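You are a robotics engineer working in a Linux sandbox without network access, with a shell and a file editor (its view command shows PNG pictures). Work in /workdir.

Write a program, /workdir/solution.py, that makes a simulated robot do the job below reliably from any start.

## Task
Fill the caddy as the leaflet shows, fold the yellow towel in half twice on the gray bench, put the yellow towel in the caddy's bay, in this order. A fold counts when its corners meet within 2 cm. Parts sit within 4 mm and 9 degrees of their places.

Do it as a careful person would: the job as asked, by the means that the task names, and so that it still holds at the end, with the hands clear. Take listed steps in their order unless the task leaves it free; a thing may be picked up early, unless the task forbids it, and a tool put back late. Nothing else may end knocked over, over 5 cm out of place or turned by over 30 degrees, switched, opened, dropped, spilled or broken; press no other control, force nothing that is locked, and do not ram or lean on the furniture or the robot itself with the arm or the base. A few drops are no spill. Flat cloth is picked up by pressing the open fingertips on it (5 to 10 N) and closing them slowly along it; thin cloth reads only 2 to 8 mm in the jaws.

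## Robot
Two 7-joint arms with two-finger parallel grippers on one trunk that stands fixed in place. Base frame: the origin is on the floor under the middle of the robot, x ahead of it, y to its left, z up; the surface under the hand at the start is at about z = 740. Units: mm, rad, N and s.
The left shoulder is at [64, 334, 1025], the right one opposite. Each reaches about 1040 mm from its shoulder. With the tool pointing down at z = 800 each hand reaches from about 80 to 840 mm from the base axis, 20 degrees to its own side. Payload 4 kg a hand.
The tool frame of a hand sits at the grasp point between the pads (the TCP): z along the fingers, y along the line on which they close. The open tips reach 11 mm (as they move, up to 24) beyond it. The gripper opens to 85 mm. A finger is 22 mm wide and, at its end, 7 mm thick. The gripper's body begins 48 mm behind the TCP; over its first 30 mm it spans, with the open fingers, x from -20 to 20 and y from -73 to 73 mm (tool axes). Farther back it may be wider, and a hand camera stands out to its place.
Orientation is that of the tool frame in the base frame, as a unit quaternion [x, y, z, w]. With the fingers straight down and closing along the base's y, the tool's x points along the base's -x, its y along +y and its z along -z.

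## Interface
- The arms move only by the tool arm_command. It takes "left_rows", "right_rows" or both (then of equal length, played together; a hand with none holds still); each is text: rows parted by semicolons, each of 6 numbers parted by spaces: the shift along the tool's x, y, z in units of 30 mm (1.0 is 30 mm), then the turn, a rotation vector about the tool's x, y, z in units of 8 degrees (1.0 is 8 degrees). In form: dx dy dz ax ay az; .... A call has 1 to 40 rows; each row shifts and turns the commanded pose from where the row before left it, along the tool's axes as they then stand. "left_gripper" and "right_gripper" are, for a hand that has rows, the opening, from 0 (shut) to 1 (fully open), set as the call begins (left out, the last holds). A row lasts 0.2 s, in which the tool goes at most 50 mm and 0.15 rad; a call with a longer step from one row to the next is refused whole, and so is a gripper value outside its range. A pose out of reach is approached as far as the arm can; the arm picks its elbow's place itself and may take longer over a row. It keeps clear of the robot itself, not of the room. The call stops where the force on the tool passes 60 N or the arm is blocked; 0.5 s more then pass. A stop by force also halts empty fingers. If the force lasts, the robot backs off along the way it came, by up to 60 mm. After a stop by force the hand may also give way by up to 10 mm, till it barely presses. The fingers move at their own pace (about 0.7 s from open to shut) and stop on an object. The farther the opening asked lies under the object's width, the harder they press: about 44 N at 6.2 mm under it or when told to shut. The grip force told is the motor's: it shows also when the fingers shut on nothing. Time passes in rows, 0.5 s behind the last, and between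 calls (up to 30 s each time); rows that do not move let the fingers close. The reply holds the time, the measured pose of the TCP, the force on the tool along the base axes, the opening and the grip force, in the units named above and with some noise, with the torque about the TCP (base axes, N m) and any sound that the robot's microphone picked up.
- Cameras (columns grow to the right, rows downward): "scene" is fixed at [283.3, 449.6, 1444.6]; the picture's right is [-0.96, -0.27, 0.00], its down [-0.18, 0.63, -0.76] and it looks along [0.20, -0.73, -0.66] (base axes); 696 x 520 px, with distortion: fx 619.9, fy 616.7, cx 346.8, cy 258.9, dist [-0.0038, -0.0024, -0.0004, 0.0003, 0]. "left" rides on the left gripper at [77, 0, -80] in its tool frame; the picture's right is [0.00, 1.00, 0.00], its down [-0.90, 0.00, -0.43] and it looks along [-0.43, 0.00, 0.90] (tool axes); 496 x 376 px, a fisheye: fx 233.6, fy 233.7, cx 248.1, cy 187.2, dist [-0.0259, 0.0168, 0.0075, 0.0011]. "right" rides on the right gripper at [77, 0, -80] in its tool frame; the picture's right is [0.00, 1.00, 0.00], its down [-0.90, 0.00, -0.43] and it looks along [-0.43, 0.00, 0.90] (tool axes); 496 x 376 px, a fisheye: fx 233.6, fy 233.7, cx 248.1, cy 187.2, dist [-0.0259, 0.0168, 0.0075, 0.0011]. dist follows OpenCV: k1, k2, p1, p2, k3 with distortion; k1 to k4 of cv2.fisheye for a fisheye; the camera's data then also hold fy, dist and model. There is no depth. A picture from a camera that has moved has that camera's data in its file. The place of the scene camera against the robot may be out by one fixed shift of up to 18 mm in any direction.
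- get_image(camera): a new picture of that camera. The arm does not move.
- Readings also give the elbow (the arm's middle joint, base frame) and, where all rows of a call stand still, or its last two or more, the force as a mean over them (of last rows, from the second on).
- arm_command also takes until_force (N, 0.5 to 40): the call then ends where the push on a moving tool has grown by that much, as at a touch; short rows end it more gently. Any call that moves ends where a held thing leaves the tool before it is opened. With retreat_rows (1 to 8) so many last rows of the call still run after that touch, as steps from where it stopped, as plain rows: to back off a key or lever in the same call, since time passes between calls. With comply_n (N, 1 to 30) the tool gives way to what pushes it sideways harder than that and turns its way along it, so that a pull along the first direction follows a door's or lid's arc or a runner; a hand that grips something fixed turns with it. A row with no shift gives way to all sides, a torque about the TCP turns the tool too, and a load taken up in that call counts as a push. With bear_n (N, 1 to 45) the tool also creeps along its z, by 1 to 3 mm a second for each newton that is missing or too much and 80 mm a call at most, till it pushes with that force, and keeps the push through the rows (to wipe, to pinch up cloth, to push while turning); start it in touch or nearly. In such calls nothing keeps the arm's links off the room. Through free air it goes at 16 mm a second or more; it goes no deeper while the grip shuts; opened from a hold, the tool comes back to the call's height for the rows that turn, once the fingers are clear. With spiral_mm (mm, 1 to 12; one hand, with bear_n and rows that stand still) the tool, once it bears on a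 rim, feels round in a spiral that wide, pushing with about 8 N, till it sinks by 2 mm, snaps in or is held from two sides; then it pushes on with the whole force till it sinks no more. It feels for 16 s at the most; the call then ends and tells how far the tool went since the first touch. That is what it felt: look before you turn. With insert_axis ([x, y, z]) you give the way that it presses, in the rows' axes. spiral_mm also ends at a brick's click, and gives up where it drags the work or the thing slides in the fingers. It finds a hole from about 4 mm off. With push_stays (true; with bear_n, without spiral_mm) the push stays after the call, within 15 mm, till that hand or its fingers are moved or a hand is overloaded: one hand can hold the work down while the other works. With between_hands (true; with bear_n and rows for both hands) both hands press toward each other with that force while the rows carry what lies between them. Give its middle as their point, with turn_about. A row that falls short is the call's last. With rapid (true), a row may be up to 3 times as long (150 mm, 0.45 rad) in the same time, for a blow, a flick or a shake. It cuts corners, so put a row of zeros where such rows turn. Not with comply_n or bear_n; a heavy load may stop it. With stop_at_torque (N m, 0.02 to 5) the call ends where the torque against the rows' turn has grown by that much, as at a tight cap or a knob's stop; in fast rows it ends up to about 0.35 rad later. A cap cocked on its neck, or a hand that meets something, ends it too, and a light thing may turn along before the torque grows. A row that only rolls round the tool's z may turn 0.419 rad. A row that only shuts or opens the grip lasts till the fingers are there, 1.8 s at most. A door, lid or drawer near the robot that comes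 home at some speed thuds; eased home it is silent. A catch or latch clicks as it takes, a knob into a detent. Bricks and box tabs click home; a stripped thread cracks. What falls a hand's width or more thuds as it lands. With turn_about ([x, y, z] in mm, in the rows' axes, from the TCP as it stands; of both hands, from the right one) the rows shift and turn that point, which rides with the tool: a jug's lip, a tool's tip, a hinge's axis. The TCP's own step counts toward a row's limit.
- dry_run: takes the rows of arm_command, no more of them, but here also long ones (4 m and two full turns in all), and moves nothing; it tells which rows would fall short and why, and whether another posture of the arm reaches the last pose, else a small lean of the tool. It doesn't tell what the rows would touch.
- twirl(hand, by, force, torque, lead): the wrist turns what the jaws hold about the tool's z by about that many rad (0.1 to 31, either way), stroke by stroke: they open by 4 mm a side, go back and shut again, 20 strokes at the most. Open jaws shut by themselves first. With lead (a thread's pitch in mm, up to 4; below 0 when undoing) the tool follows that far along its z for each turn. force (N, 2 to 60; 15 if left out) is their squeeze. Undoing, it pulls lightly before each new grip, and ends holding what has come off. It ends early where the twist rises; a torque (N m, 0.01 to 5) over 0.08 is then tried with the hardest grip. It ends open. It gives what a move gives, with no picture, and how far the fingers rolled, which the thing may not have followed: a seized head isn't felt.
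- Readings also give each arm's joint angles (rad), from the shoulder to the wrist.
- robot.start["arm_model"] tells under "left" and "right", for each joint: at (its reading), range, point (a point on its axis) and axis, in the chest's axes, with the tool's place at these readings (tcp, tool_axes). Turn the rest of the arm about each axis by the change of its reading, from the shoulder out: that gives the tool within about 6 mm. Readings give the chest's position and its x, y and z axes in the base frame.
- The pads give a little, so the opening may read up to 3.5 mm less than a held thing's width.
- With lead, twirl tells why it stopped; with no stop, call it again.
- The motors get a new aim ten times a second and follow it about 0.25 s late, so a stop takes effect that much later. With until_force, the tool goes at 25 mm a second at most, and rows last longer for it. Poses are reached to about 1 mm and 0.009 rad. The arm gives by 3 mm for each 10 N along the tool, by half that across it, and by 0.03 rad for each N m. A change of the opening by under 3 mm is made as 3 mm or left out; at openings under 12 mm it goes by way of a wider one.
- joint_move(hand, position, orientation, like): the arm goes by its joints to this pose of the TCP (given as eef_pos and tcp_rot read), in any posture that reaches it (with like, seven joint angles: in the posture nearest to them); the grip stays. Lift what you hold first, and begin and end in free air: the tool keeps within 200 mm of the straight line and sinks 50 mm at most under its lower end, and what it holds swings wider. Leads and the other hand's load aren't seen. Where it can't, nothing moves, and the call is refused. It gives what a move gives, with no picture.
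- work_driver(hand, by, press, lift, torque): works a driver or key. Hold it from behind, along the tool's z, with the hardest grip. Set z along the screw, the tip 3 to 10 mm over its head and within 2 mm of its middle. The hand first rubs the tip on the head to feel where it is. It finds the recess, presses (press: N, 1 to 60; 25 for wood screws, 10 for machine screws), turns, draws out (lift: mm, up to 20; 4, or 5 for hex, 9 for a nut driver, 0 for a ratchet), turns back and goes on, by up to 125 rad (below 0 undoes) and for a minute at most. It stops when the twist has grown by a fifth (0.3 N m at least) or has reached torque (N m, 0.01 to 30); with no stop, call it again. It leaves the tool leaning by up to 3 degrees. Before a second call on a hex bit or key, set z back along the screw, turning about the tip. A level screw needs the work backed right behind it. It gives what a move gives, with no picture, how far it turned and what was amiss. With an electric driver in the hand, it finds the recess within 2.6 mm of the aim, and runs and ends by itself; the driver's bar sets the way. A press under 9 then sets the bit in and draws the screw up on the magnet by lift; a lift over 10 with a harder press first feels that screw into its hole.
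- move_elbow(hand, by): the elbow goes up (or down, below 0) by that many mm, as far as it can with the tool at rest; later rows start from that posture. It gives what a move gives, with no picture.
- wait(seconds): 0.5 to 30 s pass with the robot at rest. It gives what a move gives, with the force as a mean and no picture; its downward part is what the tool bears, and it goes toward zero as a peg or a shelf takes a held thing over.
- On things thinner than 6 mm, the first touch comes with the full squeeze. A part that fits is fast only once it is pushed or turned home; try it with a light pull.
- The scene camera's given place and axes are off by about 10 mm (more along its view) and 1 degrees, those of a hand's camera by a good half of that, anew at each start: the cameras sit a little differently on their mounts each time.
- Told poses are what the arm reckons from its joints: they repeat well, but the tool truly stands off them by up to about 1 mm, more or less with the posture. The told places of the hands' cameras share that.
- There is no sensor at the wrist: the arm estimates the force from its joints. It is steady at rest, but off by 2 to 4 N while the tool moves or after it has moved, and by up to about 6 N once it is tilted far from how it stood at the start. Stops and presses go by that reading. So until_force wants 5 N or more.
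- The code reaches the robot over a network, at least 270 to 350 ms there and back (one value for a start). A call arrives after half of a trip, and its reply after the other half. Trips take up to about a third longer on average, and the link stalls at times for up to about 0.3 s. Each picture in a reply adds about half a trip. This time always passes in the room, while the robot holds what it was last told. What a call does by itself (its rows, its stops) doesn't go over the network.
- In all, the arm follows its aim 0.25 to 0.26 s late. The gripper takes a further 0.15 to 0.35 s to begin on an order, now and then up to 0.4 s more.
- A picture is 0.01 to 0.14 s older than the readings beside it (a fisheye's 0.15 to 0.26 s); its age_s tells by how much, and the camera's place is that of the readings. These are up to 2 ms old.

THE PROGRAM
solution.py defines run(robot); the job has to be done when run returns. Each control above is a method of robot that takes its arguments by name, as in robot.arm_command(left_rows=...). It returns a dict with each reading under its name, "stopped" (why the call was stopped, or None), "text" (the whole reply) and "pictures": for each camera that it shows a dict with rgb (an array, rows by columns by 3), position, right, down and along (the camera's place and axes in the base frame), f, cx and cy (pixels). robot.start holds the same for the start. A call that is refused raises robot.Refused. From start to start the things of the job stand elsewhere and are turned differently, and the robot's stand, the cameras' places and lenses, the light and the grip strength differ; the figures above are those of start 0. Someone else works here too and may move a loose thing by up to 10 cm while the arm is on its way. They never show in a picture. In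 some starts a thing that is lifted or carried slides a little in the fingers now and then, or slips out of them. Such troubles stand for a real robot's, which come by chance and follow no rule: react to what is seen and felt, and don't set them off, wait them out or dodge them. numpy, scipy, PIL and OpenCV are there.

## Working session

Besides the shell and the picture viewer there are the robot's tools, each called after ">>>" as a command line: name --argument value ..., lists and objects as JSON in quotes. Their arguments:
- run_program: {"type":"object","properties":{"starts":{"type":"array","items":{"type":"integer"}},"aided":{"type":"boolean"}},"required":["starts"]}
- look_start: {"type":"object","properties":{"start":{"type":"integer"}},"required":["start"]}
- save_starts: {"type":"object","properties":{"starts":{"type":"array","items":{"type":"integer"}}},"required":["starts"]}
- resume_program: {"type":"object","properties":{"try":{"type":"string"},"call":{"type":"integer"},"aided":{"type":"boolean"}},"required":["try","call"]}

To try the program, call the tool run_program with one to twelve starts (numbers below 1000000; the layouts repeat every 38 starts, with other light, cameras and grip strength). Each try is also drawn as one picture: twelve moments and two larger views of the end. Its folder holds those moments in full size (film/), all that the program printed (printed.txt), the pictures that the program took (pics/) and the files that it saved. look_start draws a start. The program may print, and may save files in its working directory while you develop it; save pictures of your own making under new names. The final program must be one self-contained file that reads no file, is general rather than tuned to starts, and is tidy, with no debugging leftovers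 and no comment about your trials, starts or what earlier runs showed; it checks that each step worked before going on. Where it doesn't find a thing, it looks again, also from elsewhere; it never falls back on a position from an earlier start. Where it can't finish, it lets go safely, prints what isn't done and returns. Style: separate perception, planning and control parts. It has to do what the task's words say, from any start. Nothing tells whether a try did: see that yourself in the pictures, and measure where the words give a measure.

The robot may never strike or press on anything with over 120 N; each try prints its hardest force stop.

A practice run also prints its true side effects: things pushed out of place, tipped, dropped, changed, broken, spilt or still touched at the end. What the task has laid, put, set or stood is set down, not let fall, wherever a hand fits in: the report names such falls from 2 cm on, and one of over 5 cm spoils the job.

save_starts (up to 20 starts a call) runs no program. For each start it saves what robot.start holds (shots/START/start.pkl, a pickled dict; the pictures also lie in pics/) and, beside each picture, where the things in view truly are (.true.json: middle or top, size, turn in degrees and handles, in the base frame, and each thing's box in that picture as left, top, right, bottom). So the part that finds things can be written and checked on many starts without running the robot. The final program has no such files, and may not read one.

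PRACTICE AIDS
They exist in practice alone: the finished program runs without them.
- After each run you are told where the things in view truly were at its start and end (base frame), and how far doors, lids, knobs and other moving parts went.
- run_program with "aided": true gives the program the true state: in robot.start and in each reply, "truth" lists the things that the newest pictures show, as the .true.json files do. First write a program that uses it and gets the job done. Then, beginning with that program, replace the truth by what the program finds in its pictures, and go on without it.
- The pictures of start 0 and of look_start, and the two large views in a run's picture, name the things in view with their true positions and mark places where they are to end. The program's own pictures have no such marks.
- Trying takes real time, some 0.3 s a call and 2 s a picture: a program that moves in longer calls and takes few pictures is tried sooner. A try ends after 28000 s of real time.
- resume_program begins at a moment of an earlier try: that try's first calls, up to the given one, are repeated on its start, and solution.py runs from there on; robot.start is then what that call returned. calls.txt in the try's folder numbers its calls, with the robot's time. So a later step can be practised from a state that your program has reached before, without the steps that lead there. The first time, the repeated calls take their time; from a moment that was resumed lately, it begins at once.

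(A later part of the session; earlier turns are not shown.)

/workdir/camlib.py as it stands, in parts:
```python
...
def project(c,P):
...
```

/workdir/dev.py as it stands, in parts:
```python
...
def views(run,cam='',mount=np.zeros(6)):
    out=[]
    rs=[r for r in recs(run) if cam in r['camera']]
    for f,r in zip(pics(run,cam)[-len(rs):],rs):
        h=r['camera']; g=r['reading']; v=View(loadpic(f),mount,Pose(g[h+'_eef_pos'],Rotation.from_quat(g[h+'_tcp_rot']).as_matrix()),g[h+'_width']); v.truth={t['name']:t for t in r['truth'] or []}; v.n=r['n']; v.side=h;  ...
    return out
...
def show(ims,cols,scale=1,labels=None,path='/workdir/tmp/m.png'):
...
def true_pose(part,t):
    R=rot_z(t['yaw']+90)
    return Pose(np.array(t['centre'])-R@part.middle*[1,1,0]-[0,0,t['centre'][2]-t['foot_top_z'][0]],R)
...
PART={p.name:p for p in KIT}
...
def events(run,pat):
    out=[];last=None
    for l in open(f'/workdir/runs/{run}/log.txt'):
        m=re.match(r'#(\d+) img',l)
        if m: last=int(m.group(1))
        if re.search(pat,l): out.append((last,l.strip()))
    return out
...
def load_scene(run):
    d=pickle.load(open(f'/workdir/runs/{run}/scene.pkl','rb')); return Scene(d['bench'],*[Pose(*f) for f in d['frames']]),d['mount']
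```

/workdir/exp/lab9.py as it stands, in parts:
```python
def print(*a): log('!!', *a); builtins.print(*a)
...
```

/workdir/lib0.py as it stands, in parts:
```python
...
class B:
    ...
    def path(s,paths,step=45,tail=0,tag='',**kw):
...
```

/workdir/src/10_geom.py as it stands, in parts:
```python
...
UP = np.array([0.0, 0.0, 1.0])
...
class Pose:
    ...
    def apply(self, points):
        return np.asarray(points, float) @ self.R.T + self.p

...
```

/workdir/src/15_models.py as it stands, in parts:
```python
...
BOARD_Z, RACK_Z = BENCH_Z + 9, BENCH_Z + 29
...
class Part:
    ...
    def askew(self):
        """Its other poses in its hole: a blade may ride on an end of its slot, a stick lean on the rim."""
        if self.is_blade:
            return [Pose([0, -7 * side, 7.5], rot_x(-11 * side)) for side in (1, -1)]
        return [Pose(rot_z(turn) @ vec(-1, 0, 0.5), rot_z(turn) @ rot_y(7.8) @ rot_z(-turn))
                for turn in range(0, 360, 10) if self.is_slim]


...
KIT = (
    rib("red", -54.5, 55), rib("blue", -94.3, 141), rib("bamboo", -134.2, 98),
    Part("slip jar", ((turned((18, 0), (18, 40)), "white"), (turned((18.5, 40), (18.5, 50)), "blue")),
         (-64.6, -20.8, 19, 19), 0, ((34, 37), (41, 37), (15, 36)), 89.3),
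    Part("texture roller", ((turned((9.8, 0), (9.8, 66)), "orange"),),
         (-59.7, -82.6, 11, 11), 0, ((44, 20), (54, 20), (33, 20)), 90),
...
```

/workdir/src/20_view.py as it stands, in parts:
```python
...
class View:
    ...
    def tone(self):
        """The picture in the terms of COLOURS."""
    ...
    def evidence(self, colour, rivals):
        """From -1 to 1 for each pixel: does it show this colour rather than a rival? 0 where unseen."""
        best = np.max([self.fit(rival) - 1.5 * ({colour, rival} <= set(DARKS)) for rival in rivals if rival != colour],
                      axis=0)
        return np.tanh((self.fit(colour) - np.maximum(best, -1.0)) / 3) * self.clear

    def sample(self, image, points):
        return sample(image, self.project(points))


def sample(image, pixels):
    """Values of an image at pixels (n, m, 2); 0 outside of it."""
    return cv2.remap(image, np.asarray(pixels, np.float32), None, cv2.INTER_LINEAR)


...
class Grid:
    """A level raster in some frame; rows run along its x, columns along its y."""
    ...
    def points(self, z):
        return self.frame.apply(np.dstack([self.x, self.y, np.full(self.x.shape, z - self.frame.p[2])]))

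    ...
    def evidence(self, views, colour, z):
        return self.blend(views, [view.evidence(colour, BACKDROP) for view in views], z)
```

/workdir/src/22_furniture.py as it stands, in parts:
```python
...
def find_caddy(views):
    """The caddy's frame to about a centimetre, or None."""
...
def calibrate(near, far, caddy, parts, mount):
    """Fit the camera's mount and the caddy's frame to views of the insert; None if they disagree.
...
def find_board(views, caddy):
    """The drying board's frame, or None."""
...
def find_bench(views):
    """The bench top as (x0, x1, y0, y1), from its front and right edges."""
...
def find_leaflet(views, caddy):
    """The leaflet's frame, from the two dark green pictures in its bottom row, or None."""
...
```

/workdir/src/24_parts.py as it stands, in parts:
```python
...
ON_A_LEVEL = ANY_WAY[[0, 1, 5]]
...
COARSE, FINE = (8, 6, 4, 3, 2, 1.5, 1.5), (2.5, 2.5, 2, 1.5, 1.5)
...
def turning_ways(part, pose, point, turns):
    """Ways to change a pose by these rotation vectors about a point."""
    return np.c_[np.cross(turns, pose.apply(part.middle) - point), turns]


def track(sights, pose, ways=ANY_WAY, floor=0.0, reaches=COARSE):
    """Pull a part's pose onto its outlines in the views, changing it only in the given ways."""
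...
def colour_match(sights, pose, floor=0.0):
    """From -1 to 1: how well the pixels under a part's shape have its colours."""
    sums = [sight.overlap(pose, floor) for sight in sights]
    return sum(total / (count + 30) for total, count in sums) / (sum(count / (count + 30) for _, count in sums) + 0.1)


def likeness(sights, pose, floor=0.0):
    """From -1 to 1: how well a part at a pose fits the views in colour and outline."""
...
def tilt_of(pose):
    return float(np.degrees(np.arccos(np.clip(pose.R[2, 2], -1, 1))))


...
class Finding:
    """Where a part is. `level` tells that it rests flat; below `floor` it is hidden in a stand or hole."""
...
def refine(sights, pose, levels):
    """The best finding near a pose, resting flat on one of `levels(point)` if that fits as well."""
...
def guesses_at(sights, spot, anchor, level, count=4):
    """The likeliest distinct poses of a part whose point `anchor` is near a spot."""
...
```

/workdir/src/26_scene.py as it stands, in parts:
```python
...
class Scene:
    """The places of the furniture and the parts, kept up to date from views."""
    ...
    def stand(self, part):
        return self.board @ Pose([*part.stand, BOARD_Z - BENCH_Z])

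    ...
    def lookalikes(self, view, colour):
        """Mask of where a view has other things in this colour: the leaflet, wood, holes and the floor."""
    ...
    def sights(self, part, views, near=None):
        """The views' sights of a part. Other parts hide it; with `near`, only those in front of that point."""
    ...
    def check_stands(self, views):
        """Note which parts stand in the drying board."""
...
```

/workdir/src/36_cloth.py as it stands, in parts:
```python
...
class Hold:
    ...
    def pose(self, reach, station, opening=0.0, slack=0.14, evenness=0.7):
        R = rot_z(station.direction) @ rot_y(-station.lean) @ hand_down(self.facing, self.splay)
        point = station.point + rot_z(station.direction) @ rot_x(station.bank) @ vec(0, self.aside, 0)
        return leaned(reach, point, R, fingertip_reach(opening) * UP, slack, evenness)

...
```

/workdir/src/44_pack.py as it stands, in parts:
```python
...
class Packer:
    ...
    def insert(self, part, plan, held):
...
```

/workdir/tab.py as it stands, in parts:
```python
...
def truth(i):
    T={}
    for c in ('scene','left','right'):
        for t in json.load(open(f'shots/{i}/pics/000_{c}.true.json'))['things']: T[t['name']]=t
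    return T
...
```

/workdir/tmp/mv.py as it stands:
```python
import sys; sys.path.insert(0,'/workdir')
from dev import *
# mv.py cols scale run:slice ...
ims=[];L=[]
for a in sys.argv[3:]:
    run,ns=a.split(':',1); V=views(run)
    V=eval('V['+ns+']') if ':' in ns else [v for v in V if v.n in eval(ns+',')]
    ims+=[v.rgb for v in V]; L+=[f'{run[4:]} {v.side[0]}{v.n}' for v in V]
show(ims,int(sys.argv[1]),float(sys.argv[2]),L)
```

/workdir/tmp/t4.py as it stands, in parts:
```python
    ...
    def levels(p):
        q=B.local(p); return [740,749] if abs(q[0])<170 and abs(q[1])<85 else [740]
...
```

View /workdir/tmp/m.png

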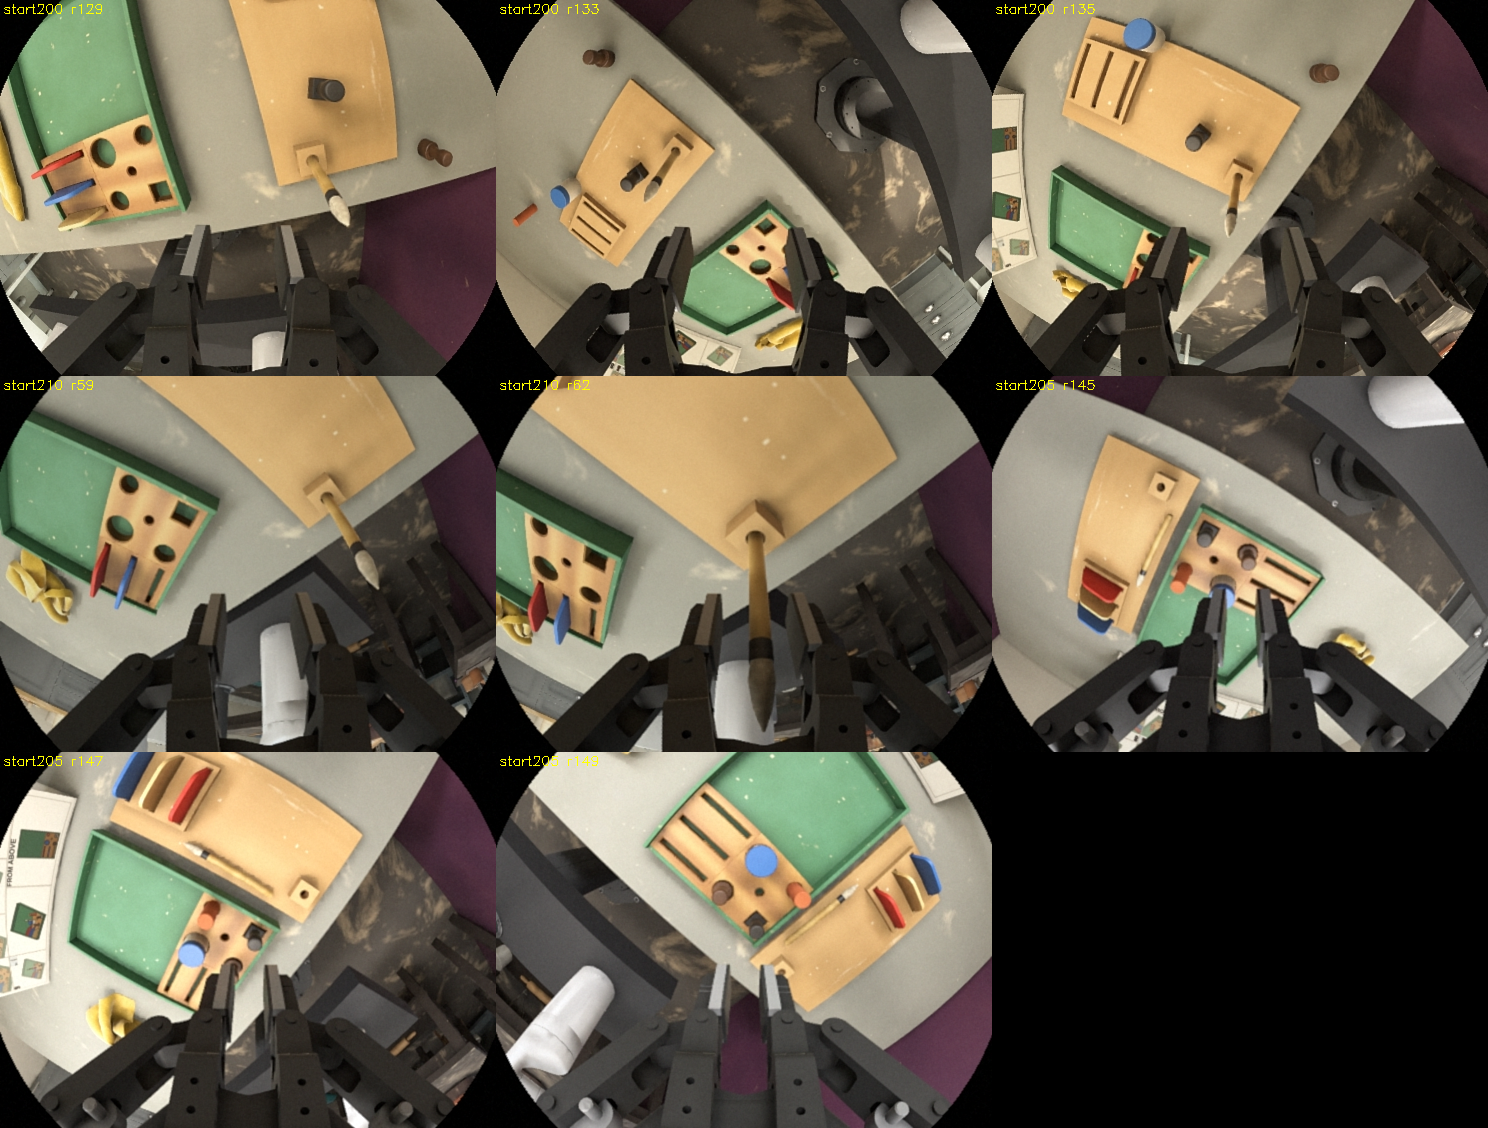

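```bash
cd /workdir; sed -n 1,40p runs/066_start200/log.txt | cut -c1-120; sed -n 1,235p src/22_furniture.py
```

```text
  #1 arm_c t5.5 r6 l[ 400.2  329.5 1089.8] F[-1.   1.1 -3. ] w85.1/0 q[ 0.5  1.7 -0.   1.4  0.4]  
  #2 arm_c t11.6 r14 r[ 304.1 -663.5 1049.1] F[ 0.4  0.  -0.6] w85.1/0 q[ 0.5  1.6 -0.1  1.3  1.3]  
#3 img right
  #4 arm_c t14.8 r21 r[ 606.7 -658.1 1031.6] F[-0.8 -1.9  0.5] w85.1/0 q[ 0.4  1.  -0.5  1.4  1. ]  
#5 img right
  #6 arm_c t18.0 r26 r[ 623.5 -355.3 1024.7] F[ 0.5 -1.2 -0.4] w85.1/0 q[ 0.4  1.6 -0.4  0.8  0.6]  
#7 img right
  #8 arm_c t21.1 r32 r[ 303.8 -363.5 1048.8] F[-0.5  1.3 -1.2] w85.1/0 q[0.4 2.  0.1 1.3 0.2]  
#9 img right
  #10 arm_c t28.9 r50 r[ 628.7   -7.  1026.4] F[-1.6 -0.1  0.3] w85.1/0 q[ 0.1  0.7 -0.2  1.5  1. ] {'right_gripper': 1.
#11 img right
  #12 arm_c t33.0 r57 l[ 513.7  475.6 1013.6] F[ 0.3 -0.6 -0.4] w85.1/0 q[ 0.9  1.4 -0.4  1.4 -0.4]  
  #13 arm_c t34.7 r59 r[ 606.7  -70.3 1027.9] F[ 1.3 -0.1 -0.6] w85.1/0 q[ 0.   1.  -0.2  1.4  1.1] {'right_gripper': 1.
#14 img right
  #15 arm_c t37.9 r65 r[556.6  35.  836.6] F[-1.3  0.8 -2.3] w42.3/0 q[ 0.2  1.1 -0.2  1.1  0.5] {'right_gripper': 0.49}
  #16 arm_c t38.9 r67 r[557.5  35.4 815.6] F[-0.4  1.7  1.3] w42.3/0 q[ 0.2  1.1 -0.2  1.1  0.5] {'right_gripper': 0.49}
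  #17 arm_c t41.8 r77 r[556.6  35.3 770.5] F[-0.2  1.2  0.5] w42.3/0 q[ 0.2  1.2 -0.2  1.   0.5] {'until_force': 10} 
  #18 arm_c t45.0 r94 r[557.9  35.3 763.6] F[-0.2 -0.7  6.3] w49.9/4 q[ 0.2  1.2 -0.2  1.   0.5] {'bear_n': 7} 
  #19 arm_c t47.9 r115 r[559.1  35.1 768.7] F[-0.4 -1.3  6. ] w3.7/42 q[ 0.2  1.2 -0.2  1.   0.5] {'bear_n': 7, 'right_g
  #20 arm_c t48.9 r123 r[556.5  35.4 776.7] F[-0.8  0.4 -0.6] w3.7/42 q[ 0.2  1.2 -0.2  1.   0.5]  
  #21 arm_c t52.2 r142 r[ 556.9   31.7 1144.5] F[ 0.7 -1.2 -1.9] w3.2/42 q[ 0.4  0.5 -0.4  1.8 -0.5]  
  #22 arm_c t58.5 r178 r[722.   33.  778.5] F[-0.5  2.1  0.2] w3.2/42 q[ 0.3  0.5 -0.4  1.2  0.3]  
  #23 arm_c t60.1 r185 r[722.   33.2 778.9] F[-0.1  1.8  0.5] w40.5/0 q[ 0.3  0.5 -0.3  1.2  0.3] {'right_gripper': 0.47
  #24 arm_c t62.4 r191 r[716.8  29.8 873.2] F[-0.6 -0.3 -0.6] w40.5/0 q[ 0.3  0.6 -0.3  1.3  0.3]  
  #25 arm_c t65.0 r195 r[500.4 -46.1 970. ] F[ 0.2 -1.1 -0.4] w40.5/0 q[ 0.5  1.3 -0.3  1.3 -0.3]  
#26 img right
  #27 arm_c t68.8 r202 r[ 493.8 -144.9  855.3] F[-2.2 -0.1 -0.2] w40.5/0 q[ 0.8  1.7 -0.6  1.  -1.2]  
#28 img right
  #29 arm_c t72.8 r209 r[ 475.2 -226.4  865.3] F[-0.6  1.2 -0.5] w40.5/0 q[ 0.5  1.9 -0.3  0.8  0.1]  
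#30 img right
  #31 arm_c t76.7 r215 r[ 493.6 -207.4  855.6] F[-0.4 -0.3  0.8] w40.5/0 q[ 0.1  1.8 -0.1  0.8  1.1]  
#32 img right
> confirm red rib True 0.50 err[ 1.3 -1.9  0.2] tilt 0.0/0 yaw -0.6
> confirm blue rib True 0.60 err[-0.1 -2.2  0.2] tilt 0.0/0 yaw -0.8
> confirm bamboo rib True 0.46 err[-0.1 -2.1  0.2] tilt 0.0/0 yaw -0.5
> confirm slip brush True 0.48 err[ 0.8 -1.5  0. ] tilt 0.0/0
> seek slip jar True 0.67 err[ 1.  -1.2  0. ] tilt 0.0/0
> seek texture roller True 0.68 err[ 0.9 -1.8  0. ] tilt 0.0/0
> seek round stamp True 0.71 err[-0.2 -1.6  0. ] tilt 0.0/0
> seek square stamp True 0.55 err[ 0.8 -1.2  0. ] tilt 0.0/0 yaw -0.2
# ============================================================================
# Perception: bench, caddy, drying board and leaflet
# ============================================================================

def room_grid():
    return Grid(100, 1200, -1120, 400, 4.0)


def match_shape(grid, layers, templates, radius, turn=4):
    """Best place and turn of a flat shape in some evidence layers, and its mean evidence there.

    `templates` draws the shape's weights for each layer on a grid in the shape's own frame.
    """
    span = grid.step * np.ceil(radius / grid.step)
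    best = (-np.inf, None)
    shapes = [np.float32(t) for t in templates(Grid(-span, span + 1, -span, span + 1, grid.step))]
    size, total = len(shapes[0]), sum(np.abs(shape).sum() for shape in shapes)
    for yaw in np.arange(-180, 180, turn):
        spin = cv2.getRotationMatrix2D((size // 2, size // 2), float(yaw), 1)
        score = sum(cv2.filter2D(layer, -1, cv2.warpAffine(shape, spin, (size, size)),
                                 borderType=cv2.BORDER_CONSTANT) for layer, shape in zip(layers, shapes))
        row, column = np.unravel_index(score.argmax(), score.shape)
        if score[row, column] / total > best[0]:
            best = (score[row, column] / total, Pose(grid.place(row, column), rot_z(yaw)))
    return best[1], best[0]


def find_caddy(views):
    """The caddy's frame to about a centimetre, or None."""
    def templates(g):
        x, y = CADDY_HALF
        insert = g.inside(WALL - x, INSERT_END, WALL - y, y - WALL)
        ring = g.inside(-x - 20, x + 20, -y - 20, y + 20) & ~g.inside(-x, x, -y, y)
        return 1.0 * g.inside(INSERT_END, x, -y, y) - ring, 1.0 * insert - 0.5 * ring

    grid = room_grid()
    layers = [grid.evidence(views, colour, INSERT_Z - 3) for colour in ("green", "wood")]
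    frame, score = match_shape(grid, layers, templates, 220)
    return frame if score > 0.2 else None


def insert_edges(parts):
    """Points on the insert's border and on the rims of these parts' holes, with normals toward the wood."""
    x, y = CADDY_HALF[0] - WALL, CADDY_HALF[1] - WALL
    points, normals = [], []

    def rectangle(cx, cy, half_x, half_y, sense):
        for axis, side in itertools.product((0, 1), (1, -1)):
            half, normal = vec(half_x, half_y), np.eye(2)[axis] * side
            along = np.eye(2)[1 - axis]
            for s in np.linspace(-1, 1, int(np.clip(half @ along / 3, 3, 14))) * max(half @ along - 4, 1.2):
                points.append(vec(cx, cy) + normal * half + along * s)
                normals.append(normal * sense)

    rectangle((INSERT_END - x) / 2, 0, (INSERT_END + x) / 2, y, -1)
    for part in parts:
        if part.turns:
            rectangle(*part.hole, 1)
            continue
        for angle in range(0, 360, 18):
            normals.append(heading(angle)[:2])
            points.append(vec(*part.hole[:2]) + normals[-1] * part.hole[2])
    level = np.full(len(points), INSERT_Z - BENCH_Z)
    return np.c_[points, level], np.c_[normals, 0 * level]


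def peak_offsets(strength, offsets, choice):
    """Where each row of `strength` peaks near its chosen index, to a fraction of a step."""
    index, rows = np.clip(choice, 1, len(offsets) - 2), np.arange(len(strength))
    before, at, after = (strength[rows, index + k] for k in (-1, 0, 1))
    shift = np.clip((before - after) / np.minimum(2 * (before - 2 * at + after), -1e-6), -1, 1)
    return offsets[index] + shift * (offsets[1] - offsets[0]), at, index == choice


def trace_insert(view, caddy, edges, reach, hidden=None):
    """Pixels where the wood ends across each edge point, which were found, and how many were in sight."""
    points, normals = edges
    offsets = np.arange(-reach, reach + 0.01, 0.25)
    pixels = view.project(caddy.apply(points[:, None] + normals[:, None] * offsets[None, :, None]))
    clear = view.clear if hidden is None else view.clear * ~hidden
    eye = caddy.local(view.camera.p) - points
    on_border = (np.abs(points[:, :2]) > np.subtract(CADDY_HALF, WALL + 0.5)).any(axis=1)
    seen = (sample(clear, pixels).min(axis=1) > 0.99) & ~(on_border & ((eye * normals).sum(axis=1) < 0))
    red = cv2.GaussianBlur(sample(view.rgb[..., 0], pixels), (0, 1), 2.0)
    slope = np.gradient(red, axis=1)
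    found, strength, inner = peak_offsets(slope, offsets, (slope * red ** 1.5).argmax(axis=1))
    good = seen & inner & (strength > 1.2)
    return view.project(caddy.apply(points + normals * found[:, None]))[good], good, int(seen.sum())


def insert_misses(view, caddy, edges, trace):
    pixels, good, _ = trace
    seen_at = caddy.local(view.on_level(pixels, INSERT_Z))
    return ((seen_at - edges[0][good]) * edges[1][good]).sum(axis=1)


def slid(frame, change):
    return frame @ Pose([change[0], change[1], 0], rot_z(change[2]))


def align_insert(view, caddy, parts, reach=30):
    """The caddy's frame as this one view has it, by matching the pattern of these parts' holes."""
    x0, x1, y = WALL - CADDY_HALF[0], INSERT_END, CADDY_HALF[1] - WALL
    plan = Grid(x0 - 5, x1 + 6, -y - 5, y + 6, 1.0)
    wood = plan.inside(x0, x1, -y, y)
    for part in parts:
        dx, dy = np.abs(plan.x - part.hole[0]) / part.hole[2], np.abs(plan.y - part.hole[1]) / part.hole[3]
        wood &= (np.maximum(dx, dy) if part.turns else np.hypot(dx, dy)) > 1
    best = (-1.0, caddy)
    for turn, scale in itertools.product(np.arange(-6, 6.1, 1.5), (0.95, 1.0, 1.05)):
        frame = slid(caddy, (0, 0, turn))
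        grid = Grid(x0 - 5 - reach, x1 + 6 + reach, -y - 5 - reach, y + 6 + reach, 1.0, frame)
        level = view.camera.p[2] - scale * (view.camera.p[2] - INSERT_Z)
        score = cv2.matchTemplate(view.sample(view.rgb[..., 0], grid.points(level)), np.float32(wood),
                                  cv2.TM_CCOEFF_NORMED)
        row, column = np.unravel_index(score.argmax(), score.shape)
        if score[row, column] > best[0]:
            found = slid(frame, (row - reach, column - reach, 0))
            best = (score[row, column], found.shifted((level - INSERT_Z) * UP))
    return best[1]


def calibrate(near, far, caddy, parts, mount):
    """Fit the camera's mount and the caddy's frame to views of the insert; None if they disagree.

    The `far` views, which may show little of it, join in once the `near` ones have given a first fit.
    """
    edges, views = insert_edges(parts), near
    traces = [trace_insert(view, align_insert(view, caddy, parts), edges, 3.5) for view in views]

    def misses(x):
        for view in near + far:
            view.set_mount(x[:6])
        frame = slid(caddy, x[6:])
        return np.concatenate([insert_misses(view, frame, edges, trace) for view, trace in zip(views, traces)]
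                              + [x[:6] * vec(0.03, 0.03, 0.02, 0.3, 0.3, 0.3)])

    x = np.r_[mount, 0, 0, 0]
    for reach in (4.0, 2.5, 1.75, 1.75):
        x = least_squares(misses, x, loss="soft_l1", f_scale=0.3).x
        misses(x)
        views = near + far
        traces = [trace_insert(view, slid(caddy, x[6:]), edges, reach) for view in views]
    frame = slid(caddy, x[6:])
    agreement = [np.sum(np.abs(insert_misses(view, frame, edges, trace)) < 0.9) / (trace[2] + 10)
                 for view, trace in zip(near, traces)]
    return (x[:6], frame) if len(near) > 2 and min(agreement) > 0.4 else None


def track_caddy(view, caddy, parts, hidden, reaches=(4.0, 2.5, 1.75)):
    """The caddy's frame refined in a calibrated view; None if the view shows that it isn't there."""
    edges, change = insert_edges(parts), np.zeros(3)
    for reach in reaches:
        trace = trace_insert(view, slid(caddy, change), edges, reach, hidden)
        change = least_squares(lambda x: np.r_[insert_misses(view, slid(caddy, x), edges, trace), x * vec(0.3, 0.3, 1)],
                               change, loss="soft_l1", f_scale=0.3).x
    agreeing = np.sum(np.abs(insert_misses(view, slid(caddy, change), edges, trace)) < 0.8)
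    if trace[2] < 25:
        return caddy
    return slid(caddy, change) if agreeing > 0.45 * trace[2] else None


def find_board(views, caddy):
    """The drying board's frame, or None."""
    def templates(g):
        x, y = BOARD_HALF
        board = g.inside(-x, x, -y, y)
        ribs = [g.inside(part.stand[0] - 14, part.stand[0] + 14, -40, 40) for part in KIT[:2]]
        return 1.0 * (board & ~g.inside(*RACK)) - (g.inside(-x - 16, x + 16, -y - 16, y + 16) & ~board), *ribs

    grid = room_grid()
    beside = np.abs(caddy.local(grid.points(BENCH_Z))[..., :2]) > CADDY_HALF
    layers = [np.where(beside.any(axis=-1), grid.evidence(views, "wood", BOARD_Z), np.float32(-1))]
    layers += [np.maximum(grid.evidence(views, colour, RACK_Z + 15), 0) for colour in ("red", "blue")]
    frame, score = match_shape(grid, layers, templates, 210)
    if score < 0.3:
        return None
    weights = np.float32(templates(Grid(-190, 191, -104, 105, 2.0))[0])
    wood = [(view, view.evidence("wood", BACKDROP)) for view in views]

    def misfit(x):
        points = Grid(-190, 191, -104, 105, 2.0, slid(frame, x)).points(BOARD_Z)
        return -sum((view.sample(image, points) * weights).sum() for view, image in wood)

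    return slid(frame, descend(misfit, vec(3, 3, 1.5)))


def descend(cost, steps, evaluations=120):
    """A small change that minimises a cost, searched from zero with these first steps."""
    simplex = np.vstack([np.zeros(len(steps)), np.diag(steps)])
    return minimize(cost, simplex[0], method="Nelder-Mead",
                    options={"initial_simplex": simplex, "maxfev": evaluations, "xatol": 0.1, "fatol": np.inf}).x


def find_bench(views):
    """The bench top as (x0, x1, y0, y1), from its front and right edges."""
    grid, top = room_grid(), 0.0
    for view in views:
        tone, pixels = view.tone, view.project(grid.points(BENCH_Z))
        lit = np.where((tone[..., 2] > -0.4) & (tone[..., 1] - tone[..., 0] < 0.9), 1, -1)
        top = top + sample(np.float32(lit) * view.clear, pixels)
    top = np.sign(top)

    def rise(profile):
        window = np.r_[np.ones(12), -np.ones(12)]
        return int(np.convolve(profile, window, "same")[12:len(profile) // 2].argmax()) + 12

    corner = grid.place(rise(top[:, 90:230].mean(axis=1)) + 1.5, rise(top[80:170].mean(axis=0)) + 1.5)
    return corner[0], corner[0] + BENCH_SIZE[0], corner[1], corner[1] + BENCH_SIZE[1]


def leaflet_face(up, left):
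    """Points on the printed face in the leaflet's frame, from mm up the slope and left of its middle."""
    slope = unit(vec(2 * LEAFLET_HALF[0], 0, LEAFLET_HEIGHT))
    return vec(0, 0, LEAFLET_HEIGHT / 2) + np.multiply.outer(up, slope) + np.multiply.outer(left, vec(0, 1, 0))


def find_leaflet(views, caddy):
    """The leaflet's frame, from the two dark green pictures in its bottom row, or None."""
    pictures = leaflet_face(vec(-102, -100), vec(18, -125))
    grid = room_grid()
    level = BENCH_Z + pictures[0, 2]
    green = grid.evidence(views, "green", level) > 0.3
    green &= (np.abs(caddy.local(grid.points(BENCH_Z))[..., :2]) > np.add(CADDY_HALF, 25)).any(axis=-1)
    count, _, stats, centres = cv2.connectedComponentsWithStats(np.uint8(green))
    spots = [(grid.place(*centres[i][::-1]), stats[i, 4]) for i in range(1, count) if stats[i, 4] > 15]
    pairs = [(min(size_a, size_b) - 8 * abs(distance(a, b) - distance(*pictures)), a, b)
             for (a, size_a), (b, size_b) in itertools.permutations(spots, 2) if abs(wrap(bearing(a - b) - 90)) < 45]
    if not pairs:
        return None
    score, left, right = max(pairs, key=lambda pair: pair[0])
    turn = rot_z(bearing(left - right) - 90)
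    return Pose((left + right) / 2 - turn @ at_height(pictures.mean(axis=0), 0), turn) if score > -100 else None
```

```bash
cd /workdir; cat > tmp/sc66.py <<'E'
import sys; sys.path.insert(0,'/workdir')
from dev import *
out={}
for st,near_ns in ((200,(26,28,30,32)),(205,None),(210,None),(219,None)):
    run=f'066_start{st}'; V=views(run,'right'); far=V[:4]
    C=find_caddy(far)
    n0=[e[0] for e in events(run,'> confirm red rib')][0]
    near=[v for v in V if v.n<=n0][-4:]
    m,C=calibrate(near,far,C,KIT,np.zeros(6))
    B=find_board(far,C); L=find_leaflet(far,C); be=find_bench(far)
    sc=Scene(be,C,B,L); sc.check_stands(far)
    pickle.dump(dict(bench=be,frames=[(f.p,f.R) for f in (C,sc.board,L)],mount=m),open(f'runs/{run}/scene.pkl','wb'))
    print(st,m,C.p,sc.board.p)
E
time python3 tmp/sc66.py; grep -n -E "!!|bamboo" runs/066_start210/log.txt | cut -c1-170 | head -50; grep -n -E "!!" runs/066_start205/log.txt | cut -c1-170 | head -50
```

```text
200 [ 2.7 -1.9  8.1  0.   0.1 -0.5] [ 599.  -179.6  740. ] [ 609.  -466.5  740. ]
205 [ 0.1  2.6 -0.3 -0.1 -0.3 -0.6] [ 515.1 -375.2  740. ] [ 495.6 -580.8  740. ]
210 [-4.8  1.9 10.8 -0.2 -0.2 -0.2] [ 453.3 -315.3  740. ] [ 394.9 -579.9  740. ]
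219 [ 2.   8.3 -9.5 -0.4  0.1  0.4] [ 566.7 -317.6  740. ] [ 546.7 -628.9  740. ]
22:> confirm bamboo rib True 0.37 err[-0.1  0.1  0.2] tilt 0.0/0 yaw -0.0
43:!! DROP red rib 9/12 t70.4 caddy [-55.  50.  33.] board [ -6.2 302.7  33. ] tilt 0
44:!! red rib: dropped on purpose
55:!! SEATED red rib 91.1
71:!! DROP blue rib 11/15 t114.7 caddy [-94.8  50.5  33. ] board [-45.1 295.1  33. ] tilt 0
72:!! blue rib: dropped on purpose
83:!! SEATED blue rib 135.6
92:!! slip brush: it is not where it was
169:!! FAILED the slip brush was not found
170:>> PLAN bamboo rib 3.7 [ 492.9 -579.9  799.3] -90/0 -> [ 311.5 -294.6  796.3] -78/0 28
173:> confirm bamboo rib True 0.49 err[ 0.  -1.2  0.2] tilt 0.0/0 yaw -0.0
177:> confirm bamboo rib True 0.39 err[ 0.  -1.2  0.2] tilt 0.0/0 yaw -0.0
178:> confirm bamboo rib True 0.39 err[ 0.  -1.2  0.2] tilt 0.0/0 yaw -0.0
185:!! DROP bamboo rib 8/14 t383.8 caddy [-55.5 -37.8  25. ] board [ 11.9 217.2  25. ] tilt 90
186:!! bamboo rib: dropped on purpose
195:> inhole bamboo rib 0.24 err[-92.   68.6  15.2] tilt 13.8/90 yaw 6.2
196:> seek bamboo rib True 0.43 err[  27.4 -209.2   11.3] tilt 0.0/90 yaw -6.1
197:>> PLAN bamboo rib 4.1 [ 434.4 -573.2  799.3] 90/0 -> [ 311.5 -294.6  796.3] 102/0 28
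200:> confirm bamboo rib True 0.19 err[  23.9 -209.7   11.3] tilt 0.0/90 yaw -6.1
204:> confirm bamboo rib True 0.22 err[  23.8 -207.6   11.3] tilt 0.0/90 yaw -5.8
205:> confirm bamboo rib True 0.22 err[  23.8 -207.6   11.3] tilt 0.0/90 yaw -5.8
208:!! bamboo rib: the jaws did not close on it
217:> seek bamboo rib False None
220:> seek bamboo rib False None
223:> seek bamboo rib False None
226:> seek bamboo rib False None
229:> seek bamboo rib False None
232:> seek bamboo rib True 0.43 err[ 29.8 345.   -9.6] tilt 61.8/90 yaw -12.3
239:> seek bamboo rib False None
242:> seek bamboo rib True 0.46 err[ 94.2 300.2  -2.3] tilt 70.1/90 yaw 26.7
249:> seek bamboo rib False None
252:> seek bamboo rib False None
255:> seek bamboo rib True 0.41 err[ 99.3 293.3   2.5] tilt 64.1/90 yaw 23.9
263:> seek bamboo rib False None
266:> seek bamboo rib False None
267:!! FAILED the bamboo rib was not found
283:!! DROP square stamp 9/13 t560.8 caddy [-124.1 -123.3   26. ] board [-37.1 119.1  26. ] tilt 0
284:!! square stamp: dropped on purpose
321:!! SEATED square stamp 606.8
345:!! DROP texture roller 8/24 t646.9 caddy [-194.9 -334.7   10. ] board [ -62.  -102.9   10. ] tilt 90
346:!! texture roller: dropped on purpose
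356:!! enough
43:!! DROP slip jar 15/17 t69.8 caddy [-65.2 -20.7  31. ] board [-44.2 185.2  31. ] tilt 0
44:!! slip jar: dropped on purpose
55:!! SEATED slip jar 88.0
71:!! DROP texture roller 5/12 t108.4 caddy [ -74.8 -271.7   42. ] board [-55.1 -65.7  42. ] tilt 0
72:!! texture roller: dropped on purpose
108:!! SEATED texture roller 154.4
125:!! DROP round stamp 15/17 t176.3 caddy [-129.3  -16.4   32. ] board [-108.2  189.7   32. ] tilt 0
126:!! round stamp: dropped on purpose
137:!! SEATED round stamp 192.4
153:!! DROP square stamp 6/14 t213.2 caddy [-106.6 -166.4   35. ] board [-86.3  39.5  35. ] tilt 0
154:!! square stamp: dropped on purpose
191:!! SEATED square stamp 260.1
207:!! DROP slip brush 5/9 t278.0 caddy [ -51.9 -140.8   15. ] board [-32.1  65.1  15. ] tilt 90
208:!! slip brush: dropped on purpose
260:!! FAILED the slip brush was not found
276:!! DROP red rib 5/12 t418.7 caddy [  32.1 -159.9   24. ] board [52.3 46.2 24. ] tilt 90
277:!! red rib: dropped on purpose
288:!! FAILED there is no way to take hold of the red rib
304:!! DROP blue rib 9/14 t458.9 caddy [-64.6  26.2  68. ] board [-43.3 233.2  68. ] tilt 36
305:!! blue rib: dropped on purpose
343:!! SEATED blue rib 505.2
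real	0m18.735s
user	0m19.460s
sys	0m0.551s
```

```bash
cd /workdir; cat > tmp/b1.py <<'E'
import sys; sys.path.insert(0,'/workdir')
from dev import *
def setup(st,n):
    run=f'066_start{st}'; sc,m=load_scene(run); V={v.n:v for v in views(run,'right',m)}
    T={}
    for k in sorted(V):
        if k<=n: T.update(V[k].truth)
    for p in KIT:
        t=T[p.name]
        if t['tilt']<3: sc.parts[p]=Finding(true_pose(p,t),0.5,True)
    return sc,V,T
if __name__=='__main__':
  b=PART['slip brush']
  for st,ns in ((200,(129,)),(210,(59,)),(210,(62,)),(205,(135,)),(200,(133,135,137)),(210,(67,69,71))):
    sc,V,T=setup(st,ns[-1]); vs=[V[n] for n in ns]
    s=sc.sights(b,vs,sc.stand(b).apply(b.middle))
    p=track(s,sc.stand(b),ON_A_LEVEL,RACK_Z)
    print(st,ns,'upright L%.2f col %.2f'%(likeness(s,p,RACK_Z),colour_match(s,p,RACK_Z)),p.apply(b.middle)-T[b.name]['centre'],T[b.name]['tilt'])
    ways=np.vstack([0.3*ON_A_LEVEL,turning_ways(b,sc.stand(b),sc.stand(b).p+10*UP,0.05*np.eye(3)[:2])])
    ask=sorted((sc.stand(b)@q for q in b.askew()),key=lambda q:-likeness(s,q,RACK_Z))
    for q in [sc.stand(b)]+ask[:3]:
        p=track(s,q,ways,RACK_Z,(5,4,3)+FINE); print('     lean L%.2f col %.2f'%(likeness(s,p,RACK_Z),colour_match(s,p,RACK_Z)),p.apply(b.middle)-T[b.name]['centre'],'%.1f'%tilt_of(p))
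E
time python3 tmp/b1.py
```

```text
200 (129,) upright L0.33 col 0.19 [3.5 1.9 0. ] 4
     lean L0.52 col 0.27 [ 1.8 -0.4  0. ] 3.6
     lean L0.52 col 0.28 [ 1.  -0.7 -0.1] 4.5
     lean L0.52 col 0.28 [ 1.1 -0.7 -0.1] 4.4
     lean L0.21 col 0.07 [ 7.3 -5.2 -0.1] 7.5
210 (59,) upright L0.50 col 0.19 [1.7 0.4 0. ] 0
     lean L0.51 col 0.20 [1.3 0.4 0. ] 0.5
     lean L0.51 col 0.19 [ 1.9  0.4 -0.1] 0.9
     lean L0.51 col 0.20 [ 0.4  0.5 -0.1] 1.7
     lean L0.51 col 0.19 [ 1.9  0.4 -0.1] 0.9
210 (62,) upright L0.20 col -0.26 [ 3.1 -2.7  0. ] 0
     lean L0.24 col -0.27 [ 1.3 -1.3  0. ] 2.6
     lean L0.21 col -0.25 [-7.1  6.  -0.1] 8.2
     lean L0.11 col -0.26 [ 7.1  6.8 -0.1] 2.0
     lean L0.21 col -0.25 [-7.1  6.  -0.1] 8.2
205 (135,) upright L0.35 col -0.04 [ 2.  -1.1  0. ] 0
     lean L0.35 col -0.04 [ 1.3 -0.8  0. ] 0.9
     lean L0.27 col -0.14 [-6.3  3.8 -0.1] 7.6
     lean L0.26 col -0.14 [-6.   3.6 -0.1] 7.4
     lean L0.12 col -0.12 [ 7.2  0.4 -0.1] 9.4
200 (133, 135, 137) upright L0.28 col 0.05 [1.2 0.1 0. ] 4
     lean L0.42 col 0.08 [ 1.1 -1.5  0. ] 3.6
     lean L0.43 col 0.08 [ 1.  -1.6 -0.1] 3.9
     lean L0.42 col 0.08 [ 1.  -1.6 -0.1] 3.8
     lean L0.42 col 0.08 [ 1.  -1.6 -0.1] 3.9Traceback (most recent call last):
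  File "/workdir/tmp/b1.py", line 15, in <module>
    sc,V,T=setup(st,ns[-1]); vs=[V[n] for n in ns]
                                 ~^^^
KeyError: 67

real	0m6.135s
user	0m5.800s
sys	0m0.523s
```

```bash
cd /workdir; sed -n 184,200p runs/066_start210/log.txt | cut -c1-110; sed -n 93,102p runs/066_start210/log.txt | cut -c1-60;  python3 tmp/mv.py 3 1.0 066_start210:131:134 ; python3 - <<'E'
import sys; sys.path.insert(0,'/workdir')
from dev import *
V=views('066_start210','right'); print([v.n for v in V])
E
```

```text
#134 img right
!! DROP bamboo rib 8/14 t383.8 caddy [-55.5 -37.8  25. ] board [ 11.9 217.2  25. ] tilt 90
!! bamboo rib: dropped on purpose
  #135 arm_c t386.0 r682 r[ 379.5 -401.7  886.9] F[-0.2  0.5 -1.2] w16.0/0 q[ 0.7  2.1 -0.3  0.8 -0.9] {'right
  #136 arm_c t387.2 r684 r[ 379.1 -401.7  906.9] F[-1.6  1.5 -0.8] w16.0/0 q[ 0.7  2.1 -0.2  0.8 -0.9]  
  #137 arm_c t390.1 r688 r[ 313.  -347.1  980.2] F[-1.3  1.1 -1.3] w16.0/0 q[ 0.7  2.2  0.1  1.1 -2.4]  
#138 img right
  #139 arm_c t393.9 r695 r[ 402.4 -440.6  979.6] F[-1.6  2.8 -0.4] w16.0/0 q[ 0.7  1.9 -0.2  1.1 -0.5]  
#140 img right
  #141 arm_c t398.5 r703 r[ 386.5 -350.4  979.8] F[-1.1  0.3 -0.7] w16.0/0 q[ 0.4  2.  -0.1  1.1  0.9]  
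#142 img right
> inhole bamboo rib 0.24 err[-92.   68.6  15.2] tilt 13.8/90 yaw 6.2
> seek bamboo rib True 0.43 err[  27.4 -209.2   11.3] tilt 0.0/90 yaw -6.1
>> PLAN bamboo rib 4.1 [ 434.4 -573.2  799.3] 90/0 -> [ 311.5 -294.6  796.3] 102/0 28
  #143 arm_c t404.7 r715 r[ 503.9 -573.9  869.1] F[-0.6  1.2 -0.6] w28.1/0 q[-0.1  1.6  0.1  1.   2. ] {'right
#144 img right
> confirm bamboo rib True 0.19 err[  23.9 -209.7   11.3] tilt 0.0/90 yaw -6.1
  #63 arm_c t150.7 r270 r[ 264.5 -542.   850.3] F[-1.5  0.1 
  #64 arm_c t152.1 r272 r[ 264.4 -542.1  879.5] F[-3.   0.8 
  #65 arm_c t157.5 r277 r[ 217.  -539.4  980.3] F[-1.1  1.5 
#66 img right
  #67 arm_c t162.4 r285 r[ 284.  -578.5  979.8] F[-2.2  1.9 
#68 img right
  #69 move_ t165.0 r290 r[ 284.1 -578.6  980. ] F[-0.6  0.6 
  #70 arm_c t169.3 r293 r[ 283.9 -500.9  979.8] F[-1.1  0.  
#71 img right
> seek slip brush False None
[3, 5, 7, 9, 11, 13, 15, 17, 19, 21, 24, 30, 34, 36, 38, 40, 43, 49, 53, 55, 57, 59, 62, 66, 68, 71, 74, 77, 79, 81, 84, 86, 88, 91, 93, 95, 97, 99, 101, 103, 105, 107, 109, 111, 113, 115, 117, 119, 121, 123, 125, 128, 134, 138, 140, 142, 144, 147, 153, 155, 157, 159, 161, 163, 165, 167, 169, 171, 173, 175, 177, 179, 181, 183, 185, 187, 189, 192, 194, 196, 199, 205, 209, 211, 213, 215, 218, 222, 228, 230, 232, 235, 237, 239, 242, 248, 252, 254, 256]Traceback (most recent call last):
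  File "/workdir/tmp/mv.py", line 9, in <module>
    show(ims,int(sys.argv[1]),float(sys.argv[2]),L)
    ~~~~^^^^^^^^^^^^^^^^^^^^^^^^^^^^^^^^^^^^^^^^^^^
  File "/workdir/dev.py", line 28, in show
    h=max(i.shape[0] for i in ims); w=max(i.shape[1] for i in ims); rows=-(-len(ims)//cols)
ValueError: max() iterable argument is empty
```

```bash
cd /workdir; python3 tmp/mv.py 3 1.0 066_start210:138,140,142,66,68,71
```

```text
(no output)
```

View /workdir/tmp/m.png

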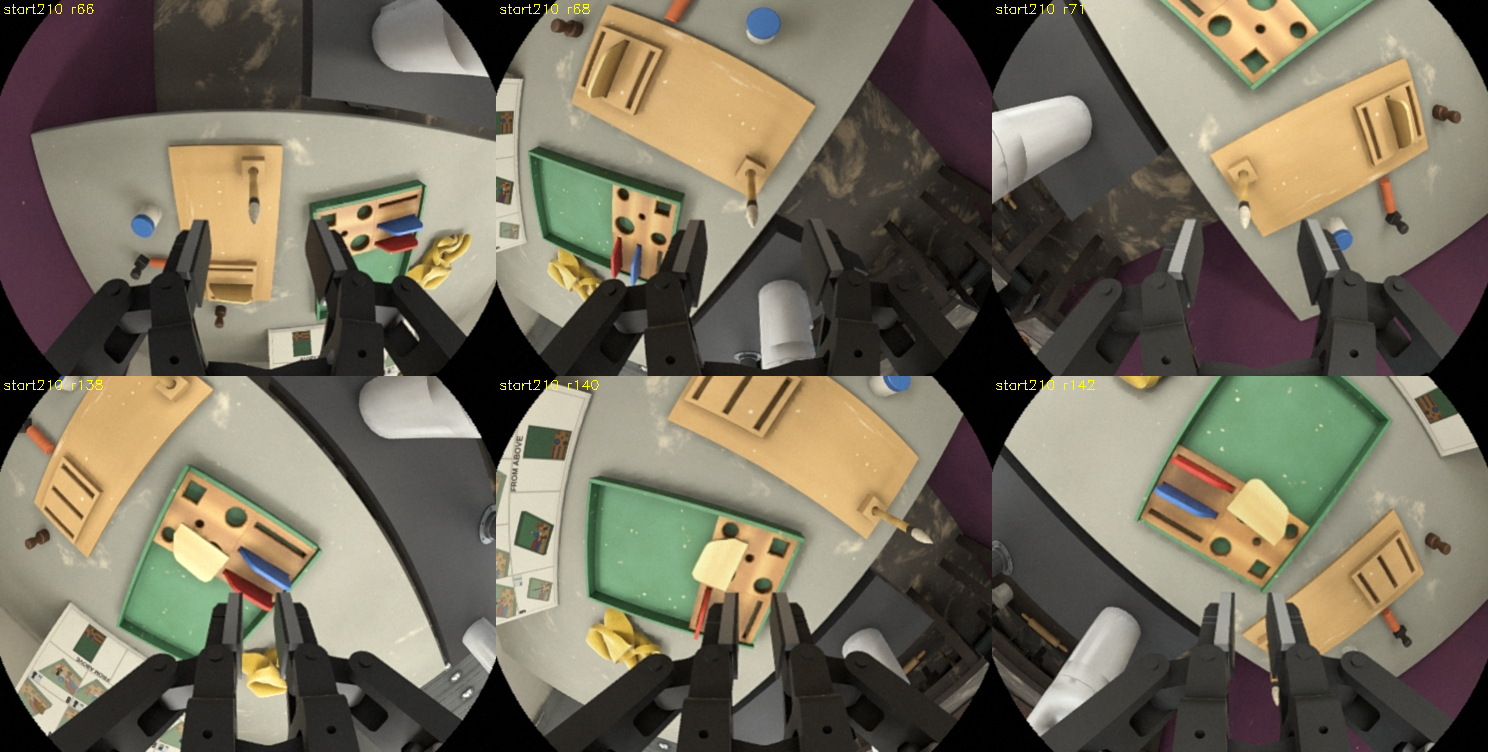

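```bash
cd /workdir; cat > tmp/b2.py <<'E'
import sys; sys.path.insert(0,'/workdir')
from dev import *
from tmp.b1 import setup
np.set_printoptions(precision=2,suppress=True)
def stats(v,pts):
    px=v.project(pts)[None]; ok=sample(v.clear,px)[0]>0.99
    t=sample(v.tone,px)[0][ok]
    return (np.median(t,0),t.std(0),len(t)) if len(t)>3 else None
for st,name in ((210,'bamboo rib'),(200,'bamboo rib'),(205,'slip brush'),(219,'bamboo rib'),(219,'slip brush')):
    run=f'066_start{st}'; sc,m=load_scene(run); k=0
    for v in views(run,'right',m):
        t=v.truth.get(name)
        if t and 80<t['tilt']<100 and t['centre'][2]<770 and v.camera.p[2]>900:
            r=15 if 'rib' in name else 1.5
            c=np.array(t['centre'],float)+[0,0,3 if 'rib' in name else 4]
            s=stats(v,c+Grid(-r,r+.1,-r,r+.1,r/3).points(0.).reshape(-1,3))
            w=stats(v,sc.board.apply(Grid(-100,20,-60,20,6).points(9.).reshape(-1,3)))
            i=stats(v,sc.caddy.apply(Grid(-118,-105,-90,-20,3).points(20.5).reshape(-1,3)))
            if s and k<5: k+=1; print(st,name,v.n,s[0],s[1],'board',w and w[0],w and w[1],'insert',i and i[0])
E
time python3 tmp/b2.py
```

```text
210 bamboo rib 134 [ 0.07 -0.21  0.27] [0.02 0.01 0.02] board [ 0.18 -0.29  0.06] [0.   0.01 0.02] insert [ 0.17 -0.25  0.13]
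210 bamboo rib 138 [ 0.04 -0.19  0.21] [0.02 0.02 0.02] board [ 0.19 -0.3  -0.07] [0.01 0.01 0.02] insert [ 0.2  -0.26  0.03]
210 bamboo rib 140 [ 0.06 -0.21  0.25] [0.02 0.01 0.02] board [ 0.18 -0.29  0.02] [0.01 0.01 0.03] insert [ 0.17 -0.26  0.09]
210 bamboo rib 142 [ 0.1  -0.28  0.19] [0.02 0.02 0.03] board [ 0.19 -0.3  -0.02] [0.   0.01 0.03] insert [ 0.21 -0.34  0.01]
210 bamboo rib 153 [ 0.05 -0.18  0.39] [0.02 0.02 0.02] board [ 0.17 -0.27  0.19] [0.01 0.01 0.02] insert [ 0.17 -0.22  0.27]
200 bamboo rib 82 [ 0.11 -0.29  0.16] [0.02 0.03 0.03] board [ 0.18 -0.3  -0.02] [0.04 0.09 0.42] insert [ 0.19 -0.31  0.07]
200 bamboo rib 86 [ 0.02 -0.21  0.27] [0.03 0.02 0.02] board [ 0.17 -0.28  0.14] [0.03 0.07 0.22] insert [ 0.08 -0.21  0.21]
200 bamboo rib 88 [ 0.09 -0.23  0.29] [0.02 0.02 0.02] board [ 0.17 -0.28  0.13] [0.02 0.05 0.29] insert [ 0.17 -0.29  0.17]
200 bamboo rib 90 [ 0.11 -0.3   0.21] [0.02 0.03 0.03] board [ 0.17 -0.28  0.08] [0.04 0.09 0.45] insert [ 0.18 -0.31  0.12]
200 bamboo rib 92 [ 0.16 -0.34  0.06] [0.01 0.01 0.04] board [ 0.18 -0.29  0.13] [0.03 0.06 0.41] insert None
205 slip brush 141 [ 0.16 -0.36  0.02] [0.02 0.03 0.06] board [ 0.18 -0.28  0.01] [0.01 0.02 0.05] insert [ 0.2  -0.25  0.01]
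205 slip brush 145 [ 0.14 -0.3   0.14] [0.01 0.02 0.04] board [ 0.16 -0.26  0.15] [0.01 0.02 0.03] insert [ 0.16 -0.2   0.07]
205 slip brush 147 [ 0.14 -0.32  0.06] [0.02 0.02 0.05] board [ 0.17 -0.26  0.08] [0.02 0.02 0.03] insert [ 0.17 -0.21  0.06]
205 slip brush 149 [ 0.18 -0.37 -0.1 ] [0.01 0.01 0.04] board [ 0.19 -0.29 -0.05] [0.01 0.01 0.03] insert [ 0.23 -0.33 -0.1 ]
205 slip brush 151 [ 0.15 -0.32  0.08] [0.01 0.03 0.06] board [ 0.15 -0.25  0.15] [0.02 0.01 0.02] insert [ 0.17 -0.21  0.09]
real	0m6.734s
user	0m6.401s
sys	0m0.520s
```

```bash
cd /workdir; cp -r src tmp/src_066; cat > tmp/b3.py <<'E'
import sys; sys.path.insert(0,'/workdir')
from dev import *
from tmp.b1 import setup
import time
ims=[]
for st,name,ns in ((210,'bamboo rib',(138,140,142)),(205,'slip brush',(145,147,149))):
    sc,V,T=setup(st,ns[-1]); p=PART[name]; vs=[V[n] for n in ns]; s=sc.sights(p,vs); c=np.array(T[name]['centre'],float)
    t0=time.time()
    for g in guesses_at(s,c,p.middle,max(sc.levels(c))):
        f=refine(s,g,sc.levels); print(st,'%.2f'%f.likeness,f.level,f.pose.apply(p.middle)-c,'%.0f'%tilt_of(f.pose))
    print(time.time()-t0)
    for v,si in zip(vs,s):
        mask=sc.lookalikes(v,'bamboo')&(si.evidence['bamboo']>0)
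        hue,light=v.tone[...,0]+v.tone[...,1],v.tone[...,2]
        y=np.clip(np.minimum((np.median(hue[mask])-hue)/0.03-1,(light-np.median(light[mask]))/0.1+2),-1,1)*mask
        ims.append(127+127*y)
show(ims,3,1)
E
time python3 tmp/b3.py
```

```text
210 0.47 True [-0.2 -0.3 -1.5] 90
210 0.35 True [-3.3 -0.6 -1.5] 90
210 0.31 True [-3.4  0.8 -1.5] 90
210 0.29 True [-0.   0.3 -1.5] 90
0.987525463104248
205 0.39 True [-2.2 -0.7 -0.4] 90
205 0.24 True [ 3.7  9.8 -0.4] 90
205 0.11 False [ 6.1 18.3 28. ] 122
205 0.12 False [16.2  2.2 28.5] 105
1.2178943157196045
real	0m5.183s
user	0m4.958s
sys	0m0.395s
```

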